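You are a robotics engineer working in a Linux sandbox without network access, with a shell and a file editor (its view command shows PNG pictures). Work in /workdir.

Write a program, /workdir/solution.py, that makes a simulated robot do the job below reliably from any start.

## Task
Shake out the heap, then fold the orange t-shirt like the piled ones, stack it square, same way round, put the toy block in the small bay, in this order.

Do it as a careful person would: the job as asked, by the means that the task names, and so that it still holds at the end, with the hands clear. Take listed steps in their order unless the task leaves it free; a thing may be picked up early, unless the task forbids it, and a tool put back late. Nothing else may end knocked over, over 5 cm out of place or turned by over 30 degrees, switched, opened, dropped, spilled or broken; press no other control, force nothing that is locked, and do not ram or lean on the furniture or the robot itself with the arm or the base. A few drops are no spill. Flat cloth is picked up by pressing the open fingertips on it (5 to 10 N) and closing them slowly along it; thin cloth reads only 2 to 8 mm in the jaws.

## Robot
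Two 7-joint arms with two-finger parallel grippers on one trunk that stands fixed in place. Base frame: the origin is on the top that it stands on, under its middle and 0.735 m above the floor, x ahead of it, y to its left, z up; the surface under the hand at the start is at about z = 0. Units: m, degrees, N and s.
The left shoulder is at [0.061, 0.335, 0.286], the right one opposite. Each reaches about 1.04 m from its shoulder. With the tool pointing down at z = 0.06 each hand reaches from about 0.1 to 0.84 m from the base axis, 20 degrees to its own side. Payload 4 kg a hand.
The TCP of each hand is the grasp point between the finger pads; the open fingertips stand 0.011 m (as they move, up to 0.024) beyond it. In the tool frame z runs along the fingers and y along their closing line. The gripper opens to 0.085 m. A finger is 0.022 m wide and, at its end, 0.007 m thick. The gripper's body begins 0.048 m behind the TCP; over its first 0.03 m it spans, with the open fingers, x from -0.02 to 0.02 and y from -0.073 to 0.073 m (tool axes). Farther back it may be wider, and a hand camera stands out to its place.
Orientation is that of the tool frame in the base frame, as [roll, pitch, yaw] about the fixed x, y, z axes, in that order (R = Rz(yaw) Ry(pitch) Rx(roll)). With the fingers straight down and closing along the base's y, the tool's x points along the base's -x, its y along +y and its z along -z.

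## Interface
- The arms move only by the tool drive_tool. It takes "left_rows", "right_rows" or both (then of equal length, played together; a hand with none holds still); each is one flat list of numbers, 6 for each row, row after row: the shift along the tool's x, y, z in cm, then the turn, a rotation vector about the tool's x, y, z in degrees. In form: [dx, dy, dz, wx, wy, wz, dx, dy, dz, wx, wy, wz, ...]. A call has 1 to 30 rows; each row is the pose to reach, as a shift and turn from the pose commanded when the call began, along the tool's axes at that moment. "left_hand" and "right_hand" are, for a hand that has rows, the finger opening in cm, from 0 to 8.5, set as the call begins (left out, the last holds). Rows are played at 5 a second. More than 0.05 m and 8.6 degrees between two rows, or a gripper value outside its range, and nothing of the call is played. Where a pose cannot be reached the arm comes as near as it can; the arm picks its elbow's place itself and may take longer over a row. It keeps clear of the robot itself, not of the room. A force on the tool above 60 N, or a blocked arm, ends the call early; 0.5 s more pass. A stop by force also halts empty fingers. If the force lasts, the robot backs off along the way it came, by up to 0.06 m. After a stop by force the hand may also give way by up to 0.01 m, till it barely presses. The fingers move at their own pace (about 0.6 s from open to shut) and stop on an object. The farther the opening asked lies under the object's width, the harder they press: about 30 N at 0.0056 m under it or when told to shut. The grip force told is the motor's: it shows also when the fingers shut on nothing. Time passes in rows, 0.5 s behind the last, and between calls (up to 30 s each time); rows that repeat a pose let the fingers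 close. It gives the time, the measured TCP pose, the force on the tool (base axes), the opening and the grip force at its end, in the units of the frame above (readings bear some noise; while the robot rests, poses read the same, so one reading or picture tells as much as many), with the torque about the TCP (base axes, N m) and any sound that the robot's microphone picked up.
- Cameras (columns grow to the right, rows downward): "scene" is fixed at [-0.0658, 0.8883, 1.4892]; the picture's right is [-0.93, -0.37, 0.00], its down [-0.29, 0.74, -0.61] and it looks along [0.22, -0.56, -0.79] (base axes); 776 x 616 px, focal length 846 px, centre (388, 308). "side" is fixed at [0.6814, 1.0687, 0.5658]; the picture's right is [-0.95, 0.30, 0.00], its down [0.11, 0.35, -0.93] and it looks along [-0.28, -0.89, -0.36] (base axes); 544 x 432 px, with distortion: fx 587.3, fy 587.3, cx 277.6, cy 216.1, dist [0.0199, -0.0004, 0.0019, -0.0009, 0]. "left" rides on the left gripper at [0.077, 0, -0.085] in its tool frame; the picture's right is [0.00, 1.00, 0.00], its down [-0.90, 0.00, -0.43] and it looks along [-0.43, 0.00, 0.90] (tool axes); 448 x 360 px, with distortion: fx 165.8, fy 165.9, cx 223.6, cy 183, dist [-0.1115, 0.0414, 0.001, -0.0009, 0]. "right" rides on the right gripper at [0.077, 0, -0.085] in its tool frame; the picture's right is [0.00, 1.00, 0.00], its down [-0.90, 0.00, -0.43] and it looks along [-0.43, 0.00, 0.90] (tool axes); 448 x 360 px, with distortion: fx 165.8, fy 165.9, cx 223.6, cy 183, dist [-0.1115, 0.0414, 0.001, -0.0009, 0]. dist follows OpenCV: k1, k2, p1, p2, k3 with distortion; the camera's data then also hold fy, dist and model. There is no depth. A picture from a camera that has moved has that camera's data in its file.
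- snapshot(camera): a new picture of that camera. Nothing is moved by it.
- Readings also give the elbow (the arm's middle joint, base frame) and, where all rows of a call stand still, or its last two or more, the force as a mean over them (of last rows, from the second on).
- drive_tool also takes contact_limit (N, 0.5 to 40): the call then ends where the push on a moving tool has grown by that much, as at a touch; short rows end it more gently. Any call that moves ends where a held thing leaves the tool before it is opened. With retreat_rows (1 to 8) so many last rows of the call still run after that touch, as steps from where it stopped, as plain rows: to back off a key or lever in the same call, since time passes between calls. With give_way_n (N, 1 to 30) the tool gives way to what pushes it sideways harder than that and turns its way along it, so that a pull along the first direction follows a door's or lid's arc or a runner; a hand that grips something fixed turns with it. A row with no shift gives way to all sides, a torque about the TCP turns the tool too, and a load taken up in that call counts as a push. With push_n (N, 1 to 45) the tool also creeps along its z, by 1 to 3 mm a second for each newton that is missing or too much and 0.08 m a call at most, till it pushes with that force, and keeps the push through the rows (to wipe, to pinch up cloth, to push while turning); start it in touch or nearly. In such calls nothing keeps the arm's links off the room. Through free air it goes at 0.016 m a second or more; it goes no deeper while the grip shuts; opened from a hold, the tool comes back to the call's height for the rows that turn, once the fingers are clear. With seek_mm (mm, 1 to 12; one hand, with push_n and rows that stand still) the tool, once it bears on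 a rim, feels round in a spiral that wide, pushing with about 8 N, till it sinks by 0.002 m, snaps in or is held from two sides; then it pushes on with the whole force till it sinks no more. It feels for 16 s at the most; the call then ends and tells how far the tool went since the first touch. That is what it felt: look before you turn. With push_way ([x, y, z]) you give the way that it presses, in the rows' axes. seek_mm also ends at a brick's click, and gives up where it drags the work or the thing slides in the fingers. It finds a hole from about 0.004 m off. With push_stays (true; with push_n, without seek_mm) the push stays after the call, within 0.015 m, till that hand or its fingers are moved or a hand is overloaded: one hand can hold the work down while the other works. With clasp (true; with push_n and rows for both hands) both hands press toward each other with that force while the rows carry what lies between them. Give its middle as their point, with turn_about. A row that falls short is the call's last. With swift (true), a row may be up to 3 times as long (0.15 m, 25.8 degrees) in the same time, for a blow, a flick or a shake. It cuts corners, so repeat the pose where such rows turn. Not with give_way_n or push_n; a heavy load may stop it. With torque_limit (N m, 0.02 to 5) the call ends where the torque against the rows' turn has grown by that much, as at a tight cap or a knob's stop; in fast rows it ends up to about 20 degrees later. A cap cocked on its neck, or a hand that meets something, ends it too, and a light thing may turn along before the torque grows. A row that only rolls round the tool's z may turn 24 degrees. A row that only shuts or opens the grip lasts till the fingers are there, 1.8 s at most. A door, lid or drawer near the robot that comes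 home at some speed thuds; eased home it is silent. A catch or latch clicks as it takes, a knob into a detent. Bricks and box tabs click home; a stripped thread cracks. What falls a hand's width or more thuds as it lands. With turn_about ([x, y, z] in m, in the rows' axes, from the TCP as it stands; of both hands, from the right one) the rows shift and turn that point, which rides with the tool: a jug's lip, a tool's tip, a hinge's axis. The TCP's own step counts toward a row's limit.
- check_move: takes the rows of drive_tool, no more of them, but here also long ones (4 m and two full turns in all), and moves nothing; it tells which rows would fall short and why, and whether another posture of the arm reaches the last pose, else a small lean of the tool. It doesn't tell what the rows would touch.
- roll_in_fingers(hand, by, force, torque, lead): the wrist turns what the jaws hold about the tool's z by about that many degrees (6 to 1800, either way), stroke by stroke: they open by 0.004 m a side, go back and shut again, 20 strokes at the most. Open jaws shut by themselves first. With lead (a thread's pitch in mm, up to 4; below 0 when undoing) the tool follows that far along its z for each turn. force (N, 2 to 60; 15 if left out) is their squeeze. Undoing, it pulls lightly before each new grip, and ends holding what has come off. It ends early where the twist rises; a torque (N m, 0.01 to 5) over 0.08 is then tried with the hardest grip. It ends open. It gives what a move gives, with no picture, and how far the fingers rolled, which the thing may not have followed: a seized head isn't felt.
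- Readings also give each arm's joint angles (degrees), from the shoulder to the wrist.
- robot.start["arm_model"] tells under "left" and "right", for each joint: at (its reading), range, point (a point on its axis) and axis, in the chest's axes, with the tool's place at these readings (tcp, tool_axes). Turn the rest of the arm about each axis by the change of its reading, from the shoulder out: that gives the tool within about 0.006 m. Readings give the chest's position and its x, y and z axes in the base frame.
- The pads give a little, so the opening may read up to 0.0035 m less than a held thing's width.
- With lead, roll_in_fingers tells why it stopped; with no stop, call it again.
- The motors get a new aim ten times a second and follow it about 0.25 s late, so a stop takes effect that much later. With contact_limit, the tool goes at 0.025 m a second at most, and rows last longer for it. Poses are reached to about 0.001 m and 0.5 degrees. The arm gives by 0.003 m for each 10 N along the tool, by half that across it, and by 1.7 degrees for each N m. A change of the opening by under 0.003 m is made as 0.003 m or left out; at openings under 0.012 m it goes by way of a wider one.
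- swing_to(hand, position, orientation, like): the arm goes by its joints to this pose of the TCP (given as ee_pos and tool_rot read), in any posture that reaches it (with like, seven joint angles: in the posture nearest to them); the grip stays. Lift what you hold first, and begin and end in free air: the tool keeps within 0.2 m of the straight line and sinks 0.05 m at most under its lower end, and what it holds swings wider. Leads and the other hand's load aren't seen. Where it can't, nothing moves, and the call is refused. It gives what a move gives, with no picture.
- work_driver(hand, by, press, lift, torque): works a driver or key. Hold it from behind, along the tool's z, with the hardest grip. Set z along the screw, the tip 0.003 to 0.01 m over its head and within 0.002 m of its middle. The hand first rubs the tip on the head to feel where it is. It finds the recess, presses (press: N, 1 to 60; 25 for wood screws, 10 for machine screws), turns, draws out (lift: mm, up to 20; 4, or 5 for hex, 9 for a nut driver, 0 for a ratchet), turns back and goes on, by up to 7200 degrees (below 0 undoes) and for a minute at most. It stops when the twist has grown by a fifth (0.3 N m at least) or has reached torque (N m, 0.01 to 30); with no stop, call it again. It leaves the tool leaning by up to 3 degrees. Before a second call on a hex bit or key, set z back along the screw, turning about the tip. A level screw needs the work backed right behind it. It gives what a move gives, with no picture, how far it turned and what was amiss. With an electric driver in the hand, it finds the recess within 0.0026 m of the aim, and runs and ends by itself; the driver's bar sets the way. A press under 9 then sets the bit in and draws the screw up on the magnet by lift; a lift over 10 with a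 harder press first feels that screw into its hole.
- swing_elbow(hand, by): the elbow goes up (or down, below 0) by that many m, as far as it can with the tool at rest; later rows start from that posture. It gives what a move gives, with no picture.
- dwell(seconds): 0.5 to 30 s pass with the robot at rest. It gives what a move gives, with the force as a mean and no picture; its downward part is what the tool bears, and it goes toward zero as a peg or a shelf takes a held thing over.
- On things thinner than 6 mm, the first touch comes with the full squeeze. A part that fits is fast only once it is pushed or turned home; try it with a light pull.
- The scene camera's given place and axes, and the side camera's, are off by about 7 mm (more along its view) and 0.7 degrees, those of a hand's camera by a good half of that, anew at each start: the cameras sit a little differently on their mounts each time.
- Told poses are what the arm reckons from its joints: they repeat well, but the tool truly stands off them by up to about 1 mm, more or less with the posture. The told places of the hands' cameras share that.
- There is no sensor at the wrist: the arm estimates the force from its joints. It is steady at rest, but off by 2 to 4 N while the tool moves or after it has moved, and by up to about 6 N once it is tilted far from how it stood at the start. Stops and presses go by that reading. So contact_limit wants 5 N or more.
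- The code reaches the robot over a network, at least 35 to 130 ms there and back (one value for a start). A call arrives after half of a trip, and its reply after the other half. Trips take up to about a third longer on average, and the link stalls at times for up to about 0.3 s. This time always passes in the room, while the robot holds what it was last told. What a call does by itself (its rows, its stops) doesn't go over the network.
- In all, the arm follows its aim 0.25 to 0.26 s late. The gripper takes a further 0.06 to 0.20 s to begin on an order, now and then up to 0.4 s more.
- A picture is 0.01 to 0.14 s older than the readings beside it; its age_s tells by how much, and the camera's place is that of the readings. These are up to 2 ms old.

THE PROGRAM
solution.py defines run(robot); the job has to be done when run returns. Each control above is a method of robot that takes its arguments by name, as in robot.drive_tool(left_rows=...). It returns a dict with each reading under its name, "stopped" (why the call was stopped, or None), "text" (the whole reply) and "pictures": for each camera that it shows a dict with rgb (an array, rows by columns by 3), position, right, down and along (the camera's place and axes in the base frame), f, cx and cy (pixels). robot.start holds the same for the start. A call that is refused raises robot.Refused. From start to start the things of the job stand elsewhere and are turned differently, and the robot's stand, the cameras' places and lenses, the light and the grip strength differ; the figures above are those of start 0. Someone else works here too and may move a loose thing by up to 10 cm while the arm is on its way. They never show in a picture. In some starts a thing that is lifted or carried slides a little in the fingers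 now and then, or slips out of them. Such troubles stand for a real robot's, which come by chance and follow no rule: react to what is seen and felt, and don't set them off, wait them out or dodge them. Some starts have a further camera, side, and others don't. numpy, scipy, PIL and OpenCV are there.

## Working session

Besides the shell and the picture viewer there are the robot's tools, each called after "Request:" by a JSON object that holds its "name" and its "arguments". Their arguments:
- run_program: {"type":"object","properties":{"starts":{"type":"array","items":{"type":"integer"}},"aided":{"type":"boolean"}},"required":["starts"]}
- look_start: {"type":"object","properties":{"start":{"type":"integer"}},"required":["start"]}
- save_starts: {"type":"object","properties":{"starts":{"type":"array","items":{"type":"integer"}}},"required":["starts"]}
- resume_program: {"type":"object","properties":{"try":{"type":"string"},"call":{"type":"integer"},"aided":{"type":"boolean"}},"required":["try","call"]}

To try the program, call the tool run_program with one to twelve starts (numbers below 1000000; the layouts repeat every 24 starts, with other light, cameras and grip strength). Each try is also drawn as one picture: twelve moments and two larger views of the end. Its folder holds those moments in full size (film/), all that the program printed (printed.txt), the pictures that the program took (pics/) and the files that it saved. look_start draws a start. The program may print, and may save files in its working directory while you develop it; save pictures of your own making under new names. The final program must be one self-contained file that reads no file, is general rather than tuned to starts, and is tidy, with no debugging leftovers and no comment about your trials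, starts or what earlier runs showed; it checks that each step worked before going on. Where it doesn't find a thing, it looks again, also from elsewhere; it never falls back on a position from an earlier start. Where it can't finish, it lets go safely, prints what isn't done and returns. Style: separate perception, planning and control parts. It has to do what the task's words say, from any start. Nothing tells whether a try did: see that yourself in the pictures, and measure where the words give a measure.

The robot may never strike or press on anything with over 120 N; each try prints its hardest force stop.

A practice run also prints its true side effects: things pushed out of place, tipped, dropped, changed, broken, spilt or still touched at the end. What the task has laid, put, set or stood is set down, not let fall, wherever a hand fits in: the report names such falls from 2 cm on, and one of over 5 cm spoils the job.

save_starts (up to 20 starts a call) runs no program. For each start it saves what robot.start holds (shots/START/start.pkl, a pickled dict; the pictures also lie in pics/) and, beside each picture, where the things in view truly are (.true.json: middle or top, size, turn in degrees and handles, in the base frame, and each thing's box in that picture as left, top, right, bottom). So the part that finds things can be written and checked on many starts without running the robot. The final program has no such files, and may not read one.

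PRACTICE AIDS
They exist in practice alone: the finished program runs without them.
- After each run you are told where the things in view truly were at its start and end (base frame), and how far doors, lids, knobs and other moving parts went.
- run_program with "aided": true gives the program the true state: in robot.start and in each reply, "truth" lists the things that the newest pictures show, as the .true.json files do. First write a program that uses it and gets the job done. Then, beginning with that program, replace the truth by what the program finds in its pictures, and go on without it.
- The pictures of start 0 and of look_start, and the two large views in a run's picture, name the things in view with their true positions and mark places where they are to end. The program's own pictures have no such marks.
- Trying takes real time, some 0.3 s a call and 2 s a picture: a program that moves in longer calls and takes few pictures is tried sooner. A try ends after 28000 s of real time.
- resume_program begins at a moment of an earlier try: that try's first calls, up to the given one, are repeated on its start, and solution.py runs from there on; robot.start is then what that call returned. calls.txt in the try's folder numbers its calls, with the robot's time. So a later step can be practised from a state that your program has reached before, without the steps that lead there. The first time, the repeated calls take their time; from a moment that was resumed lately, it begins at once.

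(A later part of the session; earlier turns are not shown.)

```bash
cd /workdir && cat exp/dbg.py exp/vary0.py exp/vary17.py build.sh tools/mock2.py tools/fin.py tools/seq.py /tmp/edit.py; nproc; ls runs | tail -30
```

```text
# ================= practice wrapper (not part of the final program)
import os, re, pickle, time, traceback
_log = open('log.txt', 'w')
def log(*a):
    _log.write(' '.join(str(x) for x in a) + '\n'); _log.flush()
np.set_printoptions(precision=3, suppress=True, linewidth=200)

class Tap:
    def __init__(s, robot):
        s.r = robot; s.start = robot.start; s.Refused = robot.Refused; s.tag = 'x'; s.truth = {}; s.n = 0; s.note(robot.start); s.used = {}
    def note(s, r):
        t = r.get('truth') or []
        for th in (t.get('things', t) if isinstance(t, dict) else t):
            old = s.truth.get(th['name']); s.truth[th['name']] = th
            if old and 'centre' in th and 'orange' not in th['name'] and np.abs(np.subtract(old['centre'], th['centre'])).max() > 0.003: log('  MOVED', th['name'], old['centre'], th['centre'], th.get('yaw'), th.get('tilt'))
            if 'orange' in th['name'] and (not old or old['centre'] != th['centre']): log('  truth', th['centre'], th['own_corners'], th['neck'], th['lies_open'], th['top_z'], th.get('corners'))
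    def snapshot(s, camera):
        r = s.r.snapshot(camera=camera); s.n += 1; s.note(r); key = (s.tag, camera); s.used[key] = k = s.used.get(key, -1) + 1
        name = '%s%s_%s' % (s.tag, 'abcdefghijklmnopqrstuvwxyz'[k % 26] if k else '', camera); log('   #%d snap' % s.n, name)
        pickle.dump(r['pictures'][camera], open(name + '.pkl', 'wb')); return r
    def __getattr__(s, name):
        def call(**k):
            t = time.time()
            try: r = getattr(s.r, name)(**k)
            except s.Refused as e: log('   REFUSED', name, {a: b for a, b in k.items() if 'rows' not in a}, str(e)[:300]); raise
            s.n += 1
            log('   #%d' % s.n, name, len(k.get('left_rows', [])) // 6, {a: (round(b, 3) if isinstance(b, float) else b) for a, b in k.items() if 'rows' not in a}, 't', r.get('time_s'), 'real %.0f' % (time.time() - t), r.get('stopped'))
            if 'left_ee_pos' in r:
                for h in HANDS: log('     ', h[0], r[h + '_ee_pos'], r[h + '_contact_force'], 'w', r[h + '_grip_width'], r[h + '_gripper_force'], np.round(r[h + '_joint angles']).astype(int))
            extra = [l for l in r['text'].split('\n') if l and not l.startswith(('left_', 'right_', 'time_s', 'chest')) and 'joints allow' not in l]
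            if extra: log('      !', extra)
            return r
        return call

def F(f): return 'None' if f is None else '%s %.1f' % (f.origin, f.heading) + (' %.3f x %.3f' % (f.length, f.width) if hasattr(f, 'length') else '')

def explain(room, motion):
    g = globals(); real = g['penalty']; out = []
    names = 'far near j6 j7 az j2 shelf back side table fixed'.split()
    for k, b in enumerate(motion):
        B = {}; row = []
        for h in HANDS:
            got = []; g['penalty'] = lambda x: (got.append(float(np.max(x))), real(x))[1]
            B[h] = room.posture(h, b.ways[h][None])[0][0]; g['penalty'] = real
            row += ['%s.%s %.3f' % (h[0], n, v) for n, v in zip(names, got) if v > 0.008]
        d = np.linalg.norm(B['left'][:, None] - B['right'], axis=2) - RADII[:, None] - RADII
        if d.min() < 0.012: row.append('pair%s %.3f' % (list(map(int, np.unravel_index(d.argmin(), d.shape))), d.min()))
        if row: out.append('%d%s:' % (k, '*' if b.grip == 0 else '') + ' '.join(row))
    if out: log('     ?', ' | '.join(out))

_plan_motion, _run, TAP = plan_motion, run, None
def plan_motion(room, choices, start):
    worst, motion = _plan_motion(room, choices, start); log(TAP.tag, 'strain %.1f' % worst); explain(room, motion)
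    for h in HANDS: log('    ', h[0], ' '.join('%d:%d,%d' % (b.ways[h][3], *np.rint(b.ways[h][4:])) + ('*' if b.grip == 0 else '') for b in motion))
    return worst, motion

TAGS = dict(survey='sv', spread='spread', is_spread='s1', fold_side='side', is_narrow='s3', fold_in_half='half', is_halved='s4',
            stack='stack', is_stacked='s5', put_block_away='block', is_tidy='s6')
def traced(name):
    inner = getattr(Job, name)
    def outer(job, *a):
        outer_tag = TAP.tag; TAP.tag = TAGS[name]; t0 = time.process_time()
        try: r = inner(job, *a)
        except Setback as e: log('SETBACK', name, e); raise
        T = TAP.truth; note = ''
        if name == 'survey':
            note = ['cal', *(1000 * job.arms.offsets[h] for h in HANDS), 'wall', F(job.room.wall), 'side %.3f' % (job.room.wall.at(0, job.room.side_wall)[1]), 'block', F(job.block), 'pile', F(job.pile), 'tray', F(job.tray), 'laid', F(job.laid)]
        if name == 'is_spread' and job.shirt: s = job.shirt; note = [F(s.frame), 'w %.3f len %.3f' % (s.width, s.length), 'twist %.0f' % wrap(s.frame.heading - job.sleeves.frame.heading), job.sleeves.apart, job.sleeves.shoulders_out, s.frame.local(list(job.sleeves.tips.values())).ravel()]
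        if name == 'is_narrow': note = [job.shirt.cuff(1), job.shirt.cuff(-1), 'neck %.3f' % job.shirt.neck(), 'hem %.3f %.3f' % (job.shirt.side(1, -.025), job.shirt.side(-1, -.025))]
        if name in ('is_halved', 'is_stacked') and job.folded and (name == 'is_halved' or job.on_pile):
            loc = job.folded.local; b = job.folded.frame; note = [F(b), 'all', np.ptp(loc, axis=0), 'widths', np.array([np.ptp(loc[abs(loc[:, 0] - a * b.length) < 0.005, 1]) if (abs(loc[:, 0] - a * b.length) < 0.005).any() else 0 for a in np.linspace(-0.42, 0.42, 6)])]
            if name == 'is_stacked': note += ['off', job.pile.local(b.origin), '%.1f' % wrap(b.heading - job.pile.heading)]
        if name == 'put_block_away': note = [F(job.block), job.in_bay]
        if name in ('survey', 'stack') and 'folded teal t-shirt' in T:
            t = T['folded teal t-shirt']; P = Frame(t['centre'], t['yaw'] + 90); note = list(note) + ['pile true', F(P), 'pile err', P.local(job.pile.origin), '%.1f' % wrap(job.pile.heading - P.heading), 'bay err', job.bay().origin - T['small bay']['top'][:2]]
        log('=', name, r, *note, 'cpu %.1f' % (time.process_time() - t0)); TAP.tag = outer_tag; return r
    setattr(Job, name, outer)
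for _name in TAGS: traced(_name)

def named(name, tag):
    inner = globals()[name]
    def outer(*a):
        if TAP.tag == 'spread': TAP.tag = tag
        return inner(*a)
    globals()[name] = outer
for _n, _t in (('shake_out', 'heap'), ('open_collar', 'flap'), ('close_collar', 'close'), ('shake_again', 'again')): named(_n, _t)

_drive = Arms.drive
def drive(arms, paths, **o):
    _drive(arms, paths, **o); log('      off', *(np.round(1000 * (arms.measured(h)[0] - arms.aim[h][0]), 1) for h in HANDS))
Arms.drive = drive

_stays = Job.block_stays
def stays(job, view, leeway):
    before = job.block; r = _stays(job, view, leeway); t = TAP.truth.get('toy block', {})
    log('= stays', r, F(before), '->', F(job.block), 'true', t.get('centre'), t.get('yaw')); return r
Job.block_stays = stays

def run(robot):
    global TAP
    m = re.search(r'start(\d+)', os.getcwd()); number = int(m.group(1)) if m else 0
    TAP = Tap(robot); VARY(number // 24 % 12); log('tune', TUNE)
    try: _run(TAP)
    except Exception: log('CRASH', traceback.format_exc()); print('crash')

def VARY(k): pass

def VARY(k):
    TUNE['flap'] = ((0.006, 0, 0.018, 0.03), (0.006, 0, 0.014, 0.026), (0.006, -6, 0.016, 0.03))[k % 3]
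    TUNE['creases'] = ({1: (0.085, 0.087), -1: (0.082, 0.068)}, {1: (0.087, 0.087), -1: (0.086, 0.072)})[k // 6]
#!/bin/bash
cd /workdir; cat src/a_head.py src/b_see.py src/c_plan.py src/d_ctl.py src/e_job.py "$@" > solution.py
"""Kinematic stand-in with crude pictures: catches logic errors before a real try."""
from tools.s import *
from scipy.spatial.transform import Rotation as Rot
import runpy
HN=('left','right')
def fr(o,h):
    h=np.radians(h); A=np.array([[np.cos(h),np.sin(h)],[-np.sin(h),np.cos(h)]]); return lambda P: np.array(o[:2])+np.array(P,float)@A
def rect(l,w,c=0): return [(c+l/2,w/2),(c+l/2,-w/2),(c-l/2,-w/2),(c-l/2,w/2)]
def sym(P): return P+[(a,-b) for a,b in P[::-1]]
class Refused(Exception): pass
class Mock:
    Refused=Refused
    def __init__(s,i):
        s.start=start(i); s.T=truth(i); s.start['truth']=list(s.T.values()); s.t=0; s.stage=0; s.held=False; s.i=i
        s.pose={h:(np.array(s.start[h+'_ee_pos']),Rot.from_euler('xyz',s.start[h+'_tool_rot'],degrees=True).as_matrix()) for h in HN}; s.w=dict.fromkeys(HN,0.085)
        S=mod(); s.wall=S.find_back_wall([S.View(p,0.085 if n in HN else None) for n,p in s.start['pictures'].items()])
        sh=s.T['orange t-shirt']; n=np.array(sh['neck'])-sh['centre']
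        s.cloth=fr(sh['centre'],np.degrees(np.arctan2(n[1],n[0])))([(.086,-.096),(.129,-.019),(.08,.05),(0,.08),(-.092,.08),(-.09,0),(-.06,-.07)]); s.cz=0.005
        s.block=np.array(s.T['toy block']['centre'][:2]); s.byaw=s.T['toy block']['yaw']; s.rows=0
    def reply(s):
        r=dict(s.start); r['time_s']=round(s.t,1); r['text']=''; r['stopped']=None
        for h in HN:
            sh=np.array([.061,.335*(1 if h=='left' else -1),.286]); r[h+'_elbow']=sh+(0,0,.4); r[h+'_joint angles']=[0,30,0,80,0,80,0]
        for h in HN: r[h+'_ee_pos']=s.pose[h][0].round(4); r[h+'_tool_rot']=Rot.from_matrix(s.pose[h][1]).as_euler('xyz',degrees=True); r[h+'_grip_width']=s.w[h]
        return r
    def snapshot(s,camera):
        p=dict(s.start['pictures'][camera])
        if camera in HN:
            t,R=s.pose[camera]; p.update(position=t+R@[.077,0,-.085],right=R@[0,1,0],down=R@[-.9027,0,-.4302],along=R@[-.4302,0,.9027])
            v,u=np.indices((360,448)); K=np.array([[p['f'],0,p['cx']],[0,p['fy'],p['cy']],[0,0,1]])
            xy=cv2.undistortPoints(np.c_[u.ravel(),v.ravel()].astype(float)[:,None],K,np.array(p['dist']))[:,0]
            d=p['along']+xy[:,:1]*p['right']+xy[:,1:]*p['down']; im=np.full((360*448,3),170,np.uint8)
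            te=s.T['folded teal t-shirt']; P=fr(te['centre'],te['yaw']+90)
            polys=[(P(rect(.36,.25,-.031)),.018,(120,105,80)),(P(rect(.205,.172)),.04,(45,80,77)),(P(rect(.01,.07,.06)),.047,(38,68,66)),*[(fr(s.block,s.byaw)(rect(.04,.04)),z,(160,112,85)) for z in (.004,.022,.04)],(s.cloth,s.cz,(140,80,43))]+[(q,.005,(105,60,32)) for q in getattr(s,'lines',[])]
            for k,c in enumerate([(110,45,42),(150,130,60),(50,85,64),(50,72,98)]): polys.append((fr(s.wall.origin,s.wall.heading)(np.array(rect(.05,.06))+(0,.1*k-.15)),.03,c))
            for poly,z,c in polys:
                k=(z-p['position'][2])/np.minimum(d[:,2],-1e-3); X=p['position'][:2]+k[:,None]*d[:,:2]
                m=np.zeros((1200,2000),np.uint8); cv2.fillPoly(m,[np.rint((poly[:,::-1]+(1,.2))*1000).astype(np.int32)],1)
                I=np.rint((X+(.2,1))*1000).astype(int); ok=(I>=0).all(1)&(I<(1200,2000)).all(1); ok[ok]=m[I[ok,0],I[ok,1]]>0; im[ok]=c
            p['rgb']=im.reshape(360,448,3)
        r=s.reply(); r['pictures']={camera:p}; return r
    def tips(s): return [s.pose[h][0]+.024*s.pose[h][1][:,2] for h in HN]
    def release(s):
        a,b=s.tips(); d=a-b; h=np.degrees(np.arctan2(d[1],d[0]))-90; s.stage+=1
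        if s.stage==1:
            s.F=fr(fr((a+b)/2,h)([(.287,-.028)])[0],h-4); s.cloth=s.F(sym([(0,.157),(-.21,.157),(-.25,.235),(-.285,.23)])); s.lines=[s.F([(-.18,k*.07),(-.177,k*.07),(-.212,k*.15),(-.215,k*.15)]) for k in (1,-1)]
        if s.stage==2: F0=s.F; s.F=lambda P: F0(np.array(P,float)-(.04,0)); s.lines=[]; s.cloth=s.F(sym([(0,.157),(-.27,.157),(-.28,.21),(-.33,.24),(-.38,.16),(-.426,.055)]))
        if s.stage==3: s.cloth=s.F([(0,.09),(-.41,.09),(-.426,.05),(-.426,-.055),(-.38,-.16),(-.33,-.24),(-.28,-.21),(-.27,-.157),(0,-.157)])
        if s.stage==4: s.cloth=s.F(sym([(0,.09),(-.405,.09),(-.426,.055)])); s.cz=.008
        if s.stage==5: s.cloth=s.F(sym([(0.015,.055),(0,.09),(-.2,.09)])); s.cz=.015
        if s.stage==6: s.cloth=fr((a+b)/2,h)(rect(.21,.18,.09)); s.cz=.06
    def drive_tool(s,left_rows=None,right_rows=None,swift=False,left_hand=None,right_hand=None,**kw):
        rows={h:np.array(r).reshape(-1,6) for h,r in (('left',left_rows),('right',right_rows)) if r is not None}
        g=dict(left=left_hand,right=right_hand)
        if s.held and any(g[h] for h in HN):
            if s.held=='cloth': s.release()
            else: s.block=s.tips()[HN.index(s.held)][:2]
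            s.held=False
        for h in HN:
            if g[h] is not None: s.w[h]=max(g[h]/100,0.003)
        for h,t in zip(HN,s.tips()):
            if g[h] is not None and np.linalg.norm(t[:2]-s.block)<0.02 and t[2]<.04 and g[h]<4: s.held=h; s.w[h]=0.039
        if left_hand==0 and right_hand==0: s.held='cloth'
        for h,r in rows.items():
            assert 1<=len(r)<=30; s.rows+=len(r)/2
            r=np.r_[np.zeros((1,6)),r]; k=3 if swift else 1
            assert np.linalg.norm(np.diff(r[:,:3],axis=0),axis=1).max()<5*k,'step'
            q=Rot.from_rotvec(r[:,3:],degrees=True); assert np.degrees((q[:-1].inv()*q[1:]).magnitude()).max()<8.6*k,'turn'
            p,R=s.pose[h]; s.pose[h]=(p+R@r[-1,:3]/100,R@q[-1].as_matrix())
        s.t+=0.3+0.2*len(r); return s.reply()
    def dwell(s,seconds): s.t+=seconds; return s.reply()
    def swing_elbow(s,**k): return s.reply()
    def swing_to(s,**k): return s.reply()
def go(k,path='/workdir/solution.py'):
    d=f'/tmp/mock_start{k}'; os.makedirs(d,exist_ok=True); os.chdir(d)
    m=Mock(k%24); runpy.run_path(path)['run'](m); os.chdir('/workdir'); return m
if __name__=='__main__':
    for k in map(int,sys.argv[1:]):
        t=time.time()
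        try: m=go(k); err='t=%.0f'%m.t
        except Exception as e:
            import traceback; err=traceback.format_exc()[-500:]
        L=open(f'/tmp/mock_start{k}/log.txt').read().split('\n')
        print(k,[l[l.index('laid'):l.index('pile err')] for l in L if l.startswith('= survey')],' '.join(l.replace(' strain ',':') for l in L if ' strain' in l and float(l.split()[-1])>1.5),[l[:90] for l in L if l.startswith(('SETB','CRASH'))],err,'%.0fs'%(time.time()-t),flush=True)
"""python -m tools.fin RUN [cols]: the end state on the pile: measures and a montage"""
from tools.s import *
from tools.stages import fused
import re,ast
S=mod()
def info(d):
    txt=open(d+'/log.txt').read(); L=txt.split('\n')
    T=[l for l in L if l.startswith('  truth')]
    P=re.findall(r'pile true \[(.*?)\] (\S+)',txt); P=S.Frame(np.array(P[-1][0].split(),float),float(P[-1][1])) if P else None
    t=None
    if T:
        m=re.match(r'  truth (\[.*?\]) (\[\[.*?\]\]) (\[.*?\]) (\S+) (\S+) (.*)',T[-1]); t=[np.array(ast.literal_eval(x)) for x in m.groups()]
    return txt,P,t
if __name__=='__main__':
  ims=[];lab=[]
  for d in dirs(int(sys.argv[1])):
    n=d.split('start')[-1]; txt,P,t=info(d); m=re.findall(r'= is_stacked (\w+) \[(.*?)\] (\S+) (\S+) x (\S+) all (\[.*?\]) widths (\[.*?\]) off (\[.*?\]) (\S+)',txt)
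    if not m: print(n,'-'); continue
    m=m[-1]; row='%s %s %sx%s all %s w %s off %s %s'%(n,m[0][0],m[3][2:],m[4][2:],*[np.rint(1000*np.array(x[1:-1].split(),float)).astype(int) for x in m[5:8]],m[8])
    B=S.Frame(np.array(m[1].split(),float),float(m[2])); F=P or B
    if t: c=F.local(t[5])*1000; row+=' | box %s neck %s top %d open %.2f'%(' '.join('%d,%d'%tuple(q) for q in c),np.rint(F.local(t[2])*1000).astype(int),t[4]*1000,t[3])
    print(row)
    f=sorted(glob.glob(d+'/s5*_right.pkl'))[0 if len(sys.argv)>3 else -1]; res=0.0009
    for f in sorted(glob.glob(d+'/s5*_right.pkl')): name=os.path.basename(f).split('_')[0]
    o=fused(d,name,(0.29,0.26),res,0.06,F.heading,F.origin); H,W=o.shape[:2]
    for l,w,c in ((.217,.178,(0,255,255)),):
        q=F.local(S.Box(F.origin,F.heading,l,w).corners()); cv2.polylines(o,[np.c_[W/2-q[:,1]/res,H/2-q[:,0]/res].astype(np.int32)],True,c,1,cv2.LINE_AA)
    if t:
        for q,col in [(t[2],(0,255,0))]+[(q,(255,0,0)) for q in t[5]]:
            a,b=F.local(q); cv2.circle(o,(int(W/2-b/res),int(H/2-a/res)),4,col,1,cv2.LINE_AA)
    ims.append(o); lab.append(n)
  cv2.imwrite('out/a.png',mont(ims,int(sys.argv[2]) if len(sys.argv)>2 else 4,1.0,lab))
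"""python -m tools.seq RUN starts..: open shirt, one side folded, strip and packet, side by side"""
from tools.s import *
from tools.stages import fused
import re,ast
S=mod()
def looks(d):
    out=[];truth=None;name=None
    for l in open(d+'/log.txt'):
        if l.startswith('  truth'):
            m=re.match(r'  truth (\[.*?\]) (\[\[.*?\]\]) (\[.*?\]) (\S+) (\S+) (.*)',l); truth=[np.array(ast.literal_eval(x)) for x in m.groups()]
        if ' snap ' in l: name=l.split()[-1].split('_')[0]
        if re.match(r'= is_(spread True|narrow|halved)',l): out.append((l.strip(),name,truth))
    return out
if __name__=='__main__':
  ims=[];lab=[];res=0.0016
  for d in dirs(int(sys.argv[1])):
    n=d.split('start')[-1]
    if sys.argv[2:] and n not in sys.argv[2:]: continue
    Ls=looks(d); m=re.search(r'True \[(.*?)\] (\S+)',Ls[0][0]); F=S.Frame(np.array(m[1].split(),float),float(m[2])); row=[]; seen=set()
    for l,name,t in Ls:
        if name in seen: continue
        seen.add(name); k=len(row); w=(0.52,0.42,0.3,0.3)[min(k,3)]; c=F.at(-0.2,-0.06*(k==1))
        o=fused(d,name,(0.5,w),res,(0.004,0.006,0.008,0.02)[min(k,3)],F.heading,c); H,W=o.shape[:2]; G=S.Frame(c,F.heading)
        for s in (1,-1):
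            x=int(W/2-G.local(F.at(0,s*0.09))[1]/res); cv2.line(o,(x,0),(x,H),(0,255,255),1)
        for q,col in [(t[2],(0,255,0))]+[(q,(255,0,0)) for q in t[1][:2]]+[(q,(255,255,0)) for q in t[1][2:]]:
            a,b=G.local(q); cv2.circle(o,(int(W/2-b/res),int(H/2-a/res)),3,col,1,cv2.LINE_AA)
        row.append(o)
    o=np.hstack(row[:4]); ims.append(cv2.copyMakeBorder(o,0,0,0,max(0,965-o.shape[1]),cv2.BORDER_CONSTANT)[:,:965]); lab.append(n)
  cv2.imwrite('out/a.png',mont(ims,2,1.0,lab))
import re
def sub(path, old, new, count=1):
    s=open(path).read(); assert s.count(old)>=1, (path, old[:60]); assert count!=1 or s.count(old)==1, ('many', old[:60]); open(path,'w').write(s.replace(old,new))
def between(path, start, end, new):
    s=open(path).read(); i=s.index(start); j=s.index(end,i) if end else len(s); open(path,'w').write(s[:i]+new+s[j:])
2
014_start911
014_start922
014_start952
014_start983
014_start991
015_start1045
016_start1159
016_start1199
016_start1200
016_start1227
016_start1253
016_start1281
016_start1307
016_start1332
016_start1358
016_start1384
016_start1410
016_start1437
017_start1447
017_start1465
017_start1490
017_start1516
017_start1542
017_start1568
017_start1607
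017_start1618
017_start1645
017_start1671
017_start1697
017_start1724
```

```bash
cd /workdir && cat tools/s.py tools/stages.py tools/kin.py tools/cyc.py tools/grips.py; ls runs/017_start1447; grep -E '^(=|SETB|  MOVED|CRASH|.* strain|     \?|   REF)' runs/017_start1447/log.txt | cut -c1-330
```

```text
from tools.v import *
import json,time
def mod(parts=('a_head','b_see')):
    g={}; exec(compile(''.join(open(f'/workdir/src/{p}.py').read() for p in parts),'src','exec'),g)
    import types; return types.SimpleNamespace(**g)
def truth(i):
    T={}
    for f in glob.glob(f'/workdir/shots/{i}/pics/*.true.json'):
        for t in json.load(open(f))['things']: T[t['name']]=t
    return T
def start(i): return pk(f'/workdir/shots/{i}/start.pkl')
"""python -m tools.stages RUN tags [starts]: overhead views of the shirt at the tagged looks."""
from tools.s import *
S=mod()
def fused(d,tag,size=0.56,res=0.002,z=0.005,heading=None,centre=None):
    P=[pk(f) for f in sorted(glob.glob(f'{d}/{tag}_left.pkl')+glob.glob(f'{d}/{tag}_right.pkl'))]
    if not P: return None
    V=[S.View(p,0.03) for p in P]
    if centre is None:
        m=S.find_cloth(V,S.TABLE_GRID,z); centre=S.TABLE_GRID.points[m].mean(0) if m is not None else np.mean([p['position'][:2] for p in P],0)
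    if heading is None: heading=S.heading_of(P[0]['position']-P[1]['position'])-90 if len(P)>1 else 0
    size=np.broadcast_to(size,2)
    g=S.Grid(S.Box(centre,heading,*size),res); X=np.dstack([g.points,np.full(g.points.shape[:2],z)]); out=np.zeros(X.shape); best=np.full(X.shape[:2],9.)
    for v in V:
        u,w=v.project(X); im=cv2.remap(v.camera['rgb'].astype(np.float32),u,w,cv2.INTER_CUBIC)*np.median(v.image/(v.camera['rgb']+4.),axis=(0,1))
        dist=np.linalg.norm(X-v.position,axis=2)+(cv2.remap(v.clear,u,w,cv2.INTER_LINEAR)<0.99)-0.15*(v is V[-1]); k=dist<best; out[k]=im[k]; best=np.minimum(best,dist)
    return np.ascontiguousarray(np.clip(out*235,0,255).astype(np.uint8)[::-1,::-1,::-1])
if __name__=='__main__':
    run=int(sys.argv[1]); tags=sys.argv[2].split(','); res=float(sys.argv[3]); cols=int(sys.argv[4]); only=sys.argv[5:]
    ims=[];lab=[]
    for t in tags:
        for d in dirs(run):
            n=d.split('start')[-1]
            if only and n not in only: continue
            small=t[:2] in ('s4','s5','he')
            o=fused(d,t,0.34 if small else 0.54,res*(0.34/0.54 if small else 1),z=0.06 if t[:2]=='s5' else 0.015 if t[:2]=='s4' else 0.005)
            if o is not None: ims.append(o); lab.append(n+' '+t)
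    cv2.imwrite('out/a.png',mont(ims,cols,1.0,lab))
import numpy as np, pickle
from scipy.spatial.transform import Rotation as Rot
S=pickle.load(open('/workdir/shots/0/start.pkl','rb'))
CH=np.array(S['chest position'])
DOWN = np.array([[-1., 0, 0], [0, 1, 0], [0, 0, -1]])
def Rz(d): return Rot.from_euler('z', d, degrees=True).as_matrix()
def Ry(d): return Rot.from_euler('y', d, degrees=True).as_matrix()
def Rx(d): return Rot.from_euler('x', d, degrees=True).as_matrix()
def rod(a,t):
    K=np.array([[0,-a[2],a[1]],[a[2],0,-a[0]],[-a[1],a[0],0]]); return np.eye(3)+np.sin(t)*K+(1-np.cos(t))*K@K
def fk(h,q):
    m=S['arm_model'][h]; R=np.eye(3); t=np.zeros(3); P=[];Ax=[]
    for i in range(7):
        a=np.array(m['axis'][i]); a=a/np.linalg.norm(a); p=np.array(m['point'][i])
        P.append(R@p+t+CH); Ax.append(R@a)
        Ri=rod(a,np.radians(q[i]-m['at'][i]))
        t=R@(p-Ri@p)+t; R=R@Ri
    return R@np.array(m['tcp'])+t+CH, R@np.array(m['tool_axes']).T, np.array(P), np.array(Ax)
def ik(h,p,R,q,it=60):
    rg=np.array(S['arm_model'][h]['range']); q=np.array(q,float)
    for k in range(it):
        x,M,P,Ax=fk(h,q)
        e=np.r_[p-x,0.3*Rot.from_matrix(R@M.T).as_rotvec()]
        if np.linalg.norm(e)<3e-4: break
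        J=np.r_[np.cross(Ax,x-P).T,0.3*Ax.T]
        for _ in range(3):
            dq=np.degrees(J.T@np.linalg.solve(J@J.T+1e-3*np.eye(6),e))
            bad=((q>=rg[:,1]-1e-6)&(dq>0))|((q<=rg[:,0]+1e-6)&(dq<0))
            if not bad.any(): break
            J[:,bad]=0
        dq*=min(1,15/max(abs(dq).max(),1e-9)); q=np.clip(q+dq,rg[:,0],rg[:,1])
    return q,np.linalg.norm(e)
"""python -m tools.cyc RUN: the course of the spreading"""
from tools.s import *
import re
for d in dirs(int(sys.argv[1])):
    L=open(d+'/log.txt').read().split('\n'); out=[d.split('start')[-1]]; hem=None; tag=''
    for k,l in enumerate(L):
        if l.startswith('FLAP'): out.append('V'+l.split()[1])
        if ' strain ' in l and l.split()[0] in ('heap','flap','close','again'): tag=l.split()[0]; out.append(tag+('' if float(l.split()[-1])<15 else '!%s'%l.split()[-1]))
        if re.search(r"_hand': 0[,}]",l) and 'drive_tool' in l: out.append('%s/%s'%tuple(round(1000*float(re.search(r'w (\S+)',q)[1]),1) for q in L[k+1:k+3]))
        if l.startswith('  truth'):
            h=np.array(eval(re.search(r'\[\[.*?\]\]',l)[0]))[:2,:2]
            if hem is not None and tag=='flap': out.append('hem%d,%d'%tuple(np.linalg.norm(h-hem,axis=1)*1000)); tag=''
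            hem=h
        if l.startswith('= is_spread'):
            m=re.search(r'len (\S+) twist (\S+)',l); out.append('[%s %s]'%(l.split()[2][0],'L%s t%s'%(m[1][2:],m[2]) if m else '-'))
        if l.startswith(('SETBACK spread','CRASH','   REFUSED')): out.append('<'+l.strip()[:70]+'>')
    print(' '.join(out)); print()
"""python -m tools.grips RUN...: openings and forces at each pinch"""
import sys,re,glob
from tools.v import dirs
for run in map(int,sys.argv[1:]):
  for d in dirs(run):
    L=open(d+'/log.txt').read().split('\n'); tag='';out=[]
    for k,l in enumerate(L):
        if ' strain ' in l: tag=l.split()[0]
        if re.search(r"_hand': 0[,}]",l) and 'drive_tool' in l:
            def w(j):
                r=[]
                for q in L[j+1:j+3]:
                    m=re.search(r'\] \[(.*?)\] w (\S+) (\S+)',q); r.append((float(m.group(2))*1000,float(m.group(1).split(',')[2])))
                return r
            nxt=next((j for j in range(k+1,len(L)) if 'drive_tool' in L[j]),k); a,b=w(k),w(nxt)
            out.append('%s %.1f/%.1f>%.1f/%.1f(%d,%d)'%(tag[:2],a[0][0],a[1][0],b[0][0],b[1][0],a[0][1],a[1][1]))
    print(d.split('start')[-1].rjust(4),' '.join(out))
block_right.pkl
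blockb_right.pkl
calls.txt
film
film.png
log.txt
pics
printed.txt
s1_left.pkl
s1_right.pkl
s1b_left.pkl
s1b_right.pkl
s1c_left.pkl
s1c_right.pkl
s3_left.pkl
s3_right.pkl
s3b_left.pkl
s3b_right.pkl
s3c_left.pkl
s3c_right.pkl
s4_left.pkl
s4_right.pkl
s5_right.pkl
s6_right.pkl
solution.py
stack_right.pkl
sv_left.pkl
sv_right.pkl
svb_right.pkl
sv strain 0.1
sv strain 0.0
= survey None cal [-3.598 -2.298 -0.761] [ 4.502  0.403 -7.789] wall [0.724 0.162] 45.3 side -0.111 block [0.021 0.134] 66.3 0.037 x 0.029 pile [ 0.561 -0.294] 50.3 0.206 x 0.171 tray [ 0.546 -0.316] -131.4 0.356 x 0.246 laid [0.483 0.27 ] 54.0 pile true [ 0.563 -0.292] 50.0 pile err [-0.003  0.   ] 0.3 bay err [0.003 0.004] cpu
s1 strain 0.1
= is_spread False [0.508 0.22 ] 51.9 w 0.149 len 0.138 twist -17 False True [-0.133  0.079 -0.074 -0.112] cpu 0.1
heap strain 18.8
     ? 3:l.az 0.015 | 4:l.az 0.016 | 6:l.near 0.013 | 7:l.j7 0.014 l.az 0.009 | 8:l.j7 0.010 l.az 0.009 | 9*:l.j7 0.010 l.az 0.009 | 16:l.j2 0.008 | 17:l.j2 0.012 | 19:l.j2 0.012 | 20:l.j2 0.012 | 21:l.j2 0.009 | 22:l.j7 0.013 l.j2 0.016 | 23:l.az 0.019 | 24:l.az 0.015 | 25:l.az 0.015 | 26:l.j7 0.009 l.j2 0.010 l.shelf 0.009 | 3
= spread None cpu 0.4
s1 strain 0.4
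= is_spread False [0.473 0.271] 47.3 w 0.312 len 0.282 twist -8 True False [-0.314  0.224 -0.249 -0.217] cpu 0.2
flap strain 0.1
= spread None cpu 0.2
s1 strain 0.4
= is_spread True [0.433 0.248] 50.3 w 0.312 len 0.400 twist 0 True True [-0.315  0.222 -0.316 -0.225] cpu 0.2
= is_narrow False [-0.307  0.224] [-0.313 -0.226] neck 0.002 hem 0.154 -0.158 cpu 0.1
side strain 8.7
SETBACK fold_side stopped in row 8 (left hand): the force on the tool passed its limit at 68 N (the readings are from after the stop); the commanded pose is now the measured one
s3 strain 0.4
  MOVED toy block [0.02, 0.149, 0.02] [0.024, 0.142, 0.02] -175.0 90
= is_narrow False [-0.308  0.222] [-0.312 -0.226] neck 0.002 hem 0.154 -0.158 cpu 0.1
side strain 7.7
= fold_side None cpu 0.3
s3 strain 0.1
= is_narrow False [-0.309  0.086] [-0.309 -0.225] neck 0.007 hem 0.083 -0.143 cpu 0.2
side strain 0.3
= fold_side None cpu 0.3
s3 strain 0.3
= is_narrow True [-0.3  0.1] [-0.297 -0.066] neck 0.003 hem 0.077 -0.069 cpu 0.1
= is_halved False [0.303 0.103] 49.4 0.395 x 0.147 all [0.412 0.165] widths [0.138 0.156 0.144 0.152 0.153 0.147] cpu 0.1
half strain 1.7
= fold_in_half None cpu 0.3
s4 strain 10.1
     ? 4:l.j2 0.011
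= is_halved True [0.393 0.2  ] 53.7 0.208 x 0.153 all [0.223 0.161] widths [0.159 0.16  0.158 0.151 0.146 0.128] cpu 0.2
= is_stacked False cpu 0.0
= is_halved True [0.393 0.2  ] 53.7 0.208 x 0.153 all [0.223 0.161] widths [0.159 0.16  0.158 0.151 0.146 0.128] cpu 0.1
stack strain 9.8
     ? 0:l.j2 0.015 | 1:l.j2 0.015 | 2:l.j2 0.015 | 3:l.j2 0.015
stack strain 0.9
= stack None pile true [ 0.563 -0.292] 50.0 pile err [-0.002  0.   ] 0.4 bay err [0.003 0.004] cpu 0.5
s5 strain 0.9
= is_stacked True [ 0.564 -0.291] 47.7 0.231 x 0.190 all [0.242 0.209] widths [0.163 0.172 0.181 0.204 0.205 0.2  ] off [ 0.003 -0.   ] -2.7 cpu 0.2
= is_tidy False cpu 0.0
block strain 0.1
= stays True [0.021 0.134] 66.3 0.037 x 0.029 -> [0.024 0.143] 6.1 0.040 x 0.036 true [0.023, 0.142, 0.02] 173.0
block strain 0.0
= stays True [0.024 0.143] 6.1 0.040 x 0.036 -> [0.023 0.143] 6.0 0.038 x 0.040 true [0.023, 0.142, 0.02] 173.0
block strain 0.0
= put_block_away None [ 0.455 -0.419] -131.2 True cpu 0.3
s6 strain 0.0
  MOVED toy block [0.023, 0.142, 0.02] [0.457, -0.42, 0.025] 55.0 90
= is_tidy True cpu 0.1
```

```bash
cd /workdir && python -m tools.fin 17 4
```

```text
1447 T 231x190 all [242 209] w [163 172 181 204 205 200] off [3 0] -2.7 | box 101,91 -108,85 -110,-64 103,-112 neck [116   5] top 81 open 0.29
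1465 T 208x180 all [222 195] w [165 167 178 187 189 193] off [0 6] 0.8 | box 87,95 -95,88 -102,-73 95,-87 neck [92  8] top 92 open 0.25
1490 T 207x185 all [224 195] w [166 174 181 189 188 192] off [8 3] 1.5 | box 97,90 -98,87 -95,-74 111,-92 neck [102  12] top 87 open 0.27
1516 T 214x178 all [233 197] w [167 167 175 184 186 188] off [-1  5] 0.5 | box 95,88 -105,88 -102,-79 104,-93 neck [105 -22] top 85 open 0.27
1542 T 209x182 all [221 194] w [176 176 180 184 186 192] off [-1  3] -1.3 | box -92,90 -103,-82 93,-95 96,88 neck [99 -1] top 83 open 0.26
1568 T 205x195 all [224 215] w [175 176 189 207 212 212] off [ 3 -2] -0.3 | box 84,97 -102,86 -96,-85 99,-111 neck [100 -11] top 81 open 0.28
1607 -
1618 T 210x192 all [220 209] w [171 177 200 206 197 179] off [1 0] -0.2 | box 71,92 -95,87 -101,-72 97,-113 neck [103 -33] top 85 open 0.28
1645 T 197x176 all [221 194] w [164 168 170 179 188 193] off [ 3 -2] 1.2 | box -104,76 -91,-85 89,-95 86,81 neck [84  3] top 93 open 0.24
1671 T 221x188 all [230 208] w [164 166 182 200 206 196] off [0 2] -2.4 | box 81,93 -101,87 -101,-74 109,-97 neck [113 -22] top 90 open 0.28
1697 T 212x179 all [228 196] w [162 166 174 186 192 196] off [0 5] 1.4 | box 84,96 -106,86 -103,-75 99,-92 neck [99 11] top 84 open 0.26
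1724 T 208x185 all [220 208] w [165 167 182 193 206 207] off [7 0] -1.7 | box 98,91 -93,88 -101,-76 94,-104 neck [101   2] top 80 open 0.27
```

View /workdir/out/a.png

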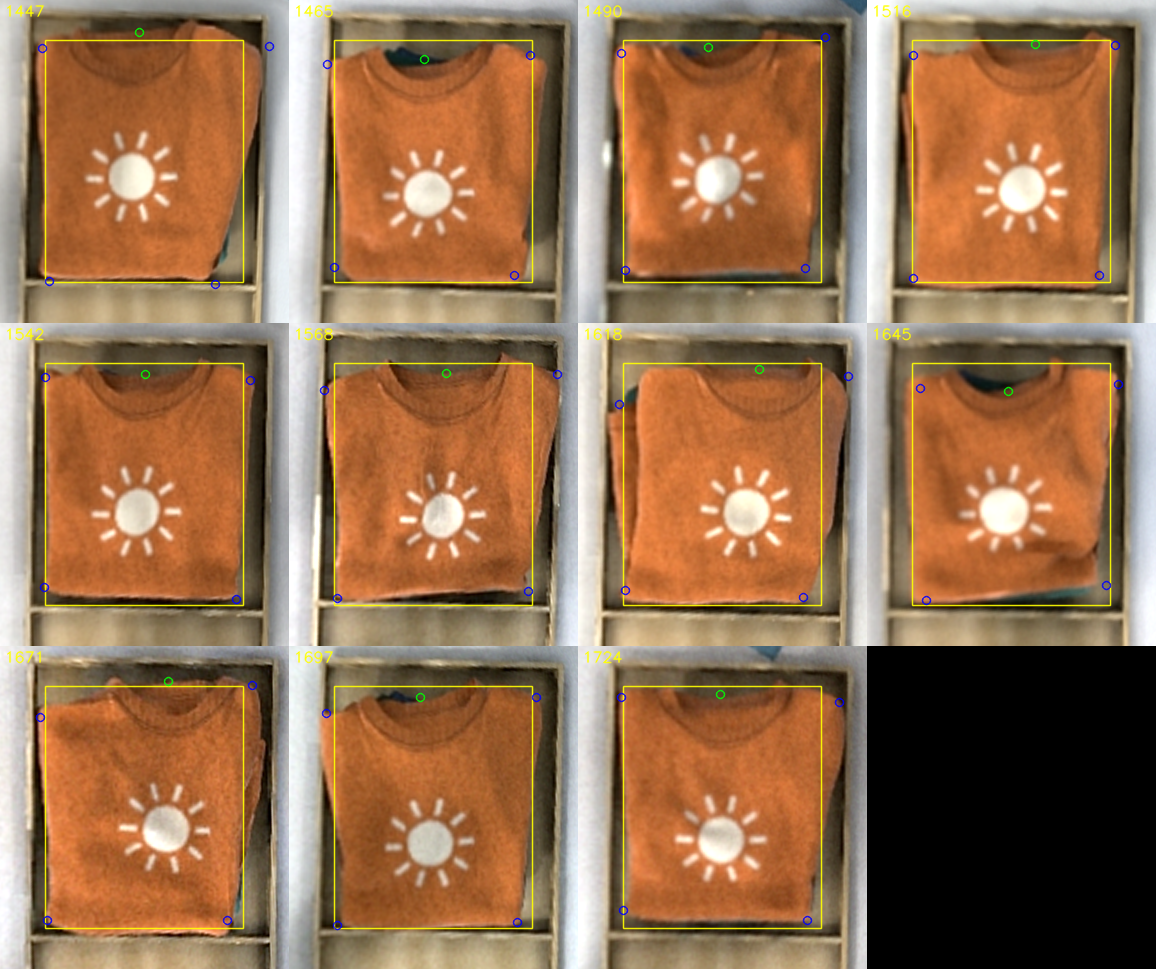

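View /workdir/runs/017_start1542/film.png

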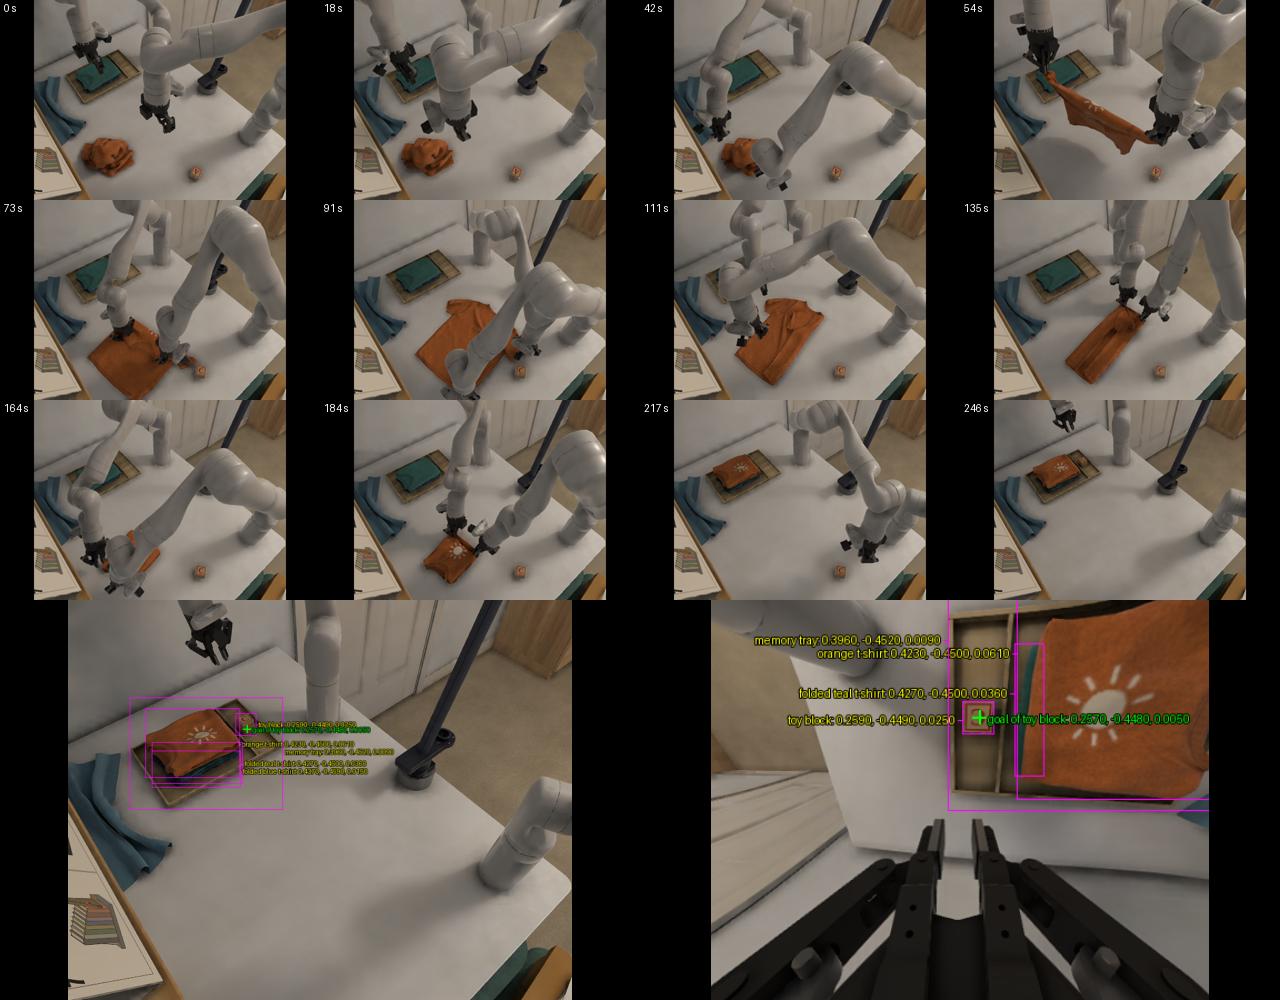

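```bash
cd /workdir && python -m tools.seq 17 1516 1618 1671 1447 1542 1645 && python -m tools.grips 17 | cut -c1-260
```

```text
1447 he 3.2/3.2>2.8/2.8(8,4) fl 3.2/3.2>3.2/3.2(2,1) si 3.2/2.8>3.2/2.8(13,5) si 2.1/2.8>2.1/2.8(5,9) ha 7.1/3.7>3.9/3.7(9,8) st 7.6/6.4>6.9/6.0(11,4) bl 24.8/40.0>24.8/40.0(1,0)
1465 he 2.4/2.4>2.4/2.4(3,4) fl 2.0/2.0>2.0/2.0(2,1) si 2.0/2.4>2.0/2.4(7,7) si 2.4/2.7>2.4/2.7(5,9) ha 4.1/4.4>3.6/3.2(12,9) st 6.8/6.5>6.5/6.0(6,5) bl 39.9/19.6>39.9/19.6(1,0)
1490 he 3.2/3.2>3.2/2.8(2,4) fl 2.4/2.8>2.4/2.8(0,0) si 2.8/2.4>2.8/2.4(6,7) si 2.4/2.8>2.4/2.8(3,10) ha 3.6/4.0>2.8/3.6(10,12) st 6.4/6.8>6.4/6.4(3,5) bl 25.2/40.0>25.2/40.0(-1,0)
1516 he 2.3/3.3>2.0/2.6(1,7) fl 3.3/3.3>3.6/3.3(1,3) si 3.3/2.3>2.6/2.3(9,4) si 2.3/2.6>2.3/2.6(6,11) ha 3.3/3.6>3.3/3.6(14,8) st 5.9/6.9>5.6/6.3(8,8) bl 39.9/20.1>39.9/20.1(2,0)
1542 he 3.0/3.0>3.0/3.0(3,5) fl 2.2/3.3>2.2/3.0(1,0) si 3.3/1.9>3.3/1.9(4,4) si 2.2/2.2>2.2/1.9(4,10) ha 8.1/4.1>0.0/4.1(8,11) ha 6.3/4.8>3.0/4.4(8,9) st 6.3/6.3>6.3/5.9(5,4) bl 25.2/40.0>25.2/40.0(1,0)
1568 he 3.2/3.2>2.7/2.7(4,6) fl 0.0/4.1>29.9/4.1(1,2) fl 3.2/4.1>3.2/4.1(4,2) si 2.4/2.4>2.4/2.4(8,9) si 2.4/3.2>2.4/3.2(6,9) ha 4.1/6.5>3.6/4.1(10,7) st 8.0/7.1>7.7/6.8(6,6) bl 39.9/19.6>39.9/19.6(1,1) bl 39.9/20.4>39.9/20.4(0,1)
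1607 he 2.5/2.7>2.5/2.7(2,5) fl 4.5/2.5>3.2/2.5(3,1) si 2.0/2.0>1.5/2.0(9,2) si 0.0/2.7>34.8/2.7(0,5) si 0.0/2.7>34.8/2.7(0,5) si 0.0/2.7>34.8/2.7(0,5) si 0.0/2.7>30.0/29.5(0,5) si 0.0/2.7>34.8/2.7(0,7) si 0.0/2.7>34.8/2.7(0,6) si 0.0/2.7>34.8/2.7(-1,6) si 0.0
1618 he 2.7/2.7>2.7/2.7(4,2) fl 1.7/2.7>1.7/2.7(3,0) si 2.4/2.7>2.4/2.7(9,7) si 2.4/2.4>2.4/2.4(7,6) ha 4.1/5.1>3.7/4.1(13,8) st 6.5/6.1>6.1/5.4(9,3) bl 40.1/20.4>40.1/20.4(0,0)
1645 he 2.9/2.5>2.9/2.1(2,6) fl 2.5/2.5>2.5/2.5(3,0) si 2.5/2.9>2.5/2.5(7,5) si 2.9/2.1>2.5/2.1(8,7) ha 3.2/6.5>3.2/5.5(9,9) st 6.5/6.5>6.5/6.1(7,6) bl 25.3/40.1>25.3/40.1(1,1)
1671 he 3.2/3.2>3.2/3.2(4,4) fl 2.7/3.6>2.1/3.6(3,1) si 2.7/2.3>2.7/2.3(8,4) si 2.7/2.3>2.7/2.3(12,6) ha 7.6/4.4>4.4/3.2(9,5) st 6.3/7.6>6.3/7.1(7,2) bl 39.9/19.5>39.9/19.5(0,0)
1697 he 3.2/2.7>3.2/2.4(4,7) fl 0.0/3.2>26.0/3.2(1,3) fl 8.4/3.2>0.0/3.2(4,3) fl 2.7/6.0>2.7/3.6(3,4) si 2.4/2.7>2.4/2.7(9,11) si 2.4/2.7>2.4/2.7(7,13) ha 5.2/4.0>4.8/3.2(9,10) st 6.0/6.4>6.0/6.0(6,8) bl 24.8/40.0>24.8/40.0(0,2)
1724 he 2.1/2.8>2.1/2.8(3,6) fl 3.2/3.5>3.2/3.5(3,2) si 2.8/2.4>2.4/2.4(9,7) si 2.8/2.4>2.8/2.4(7,10) ha 3.5/7.3>3.5/3.5(8,9) st 5.9/6.3>5.9/5.9(4,5) bl 24.8/39.9>24.8/39.9(0,0)
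```

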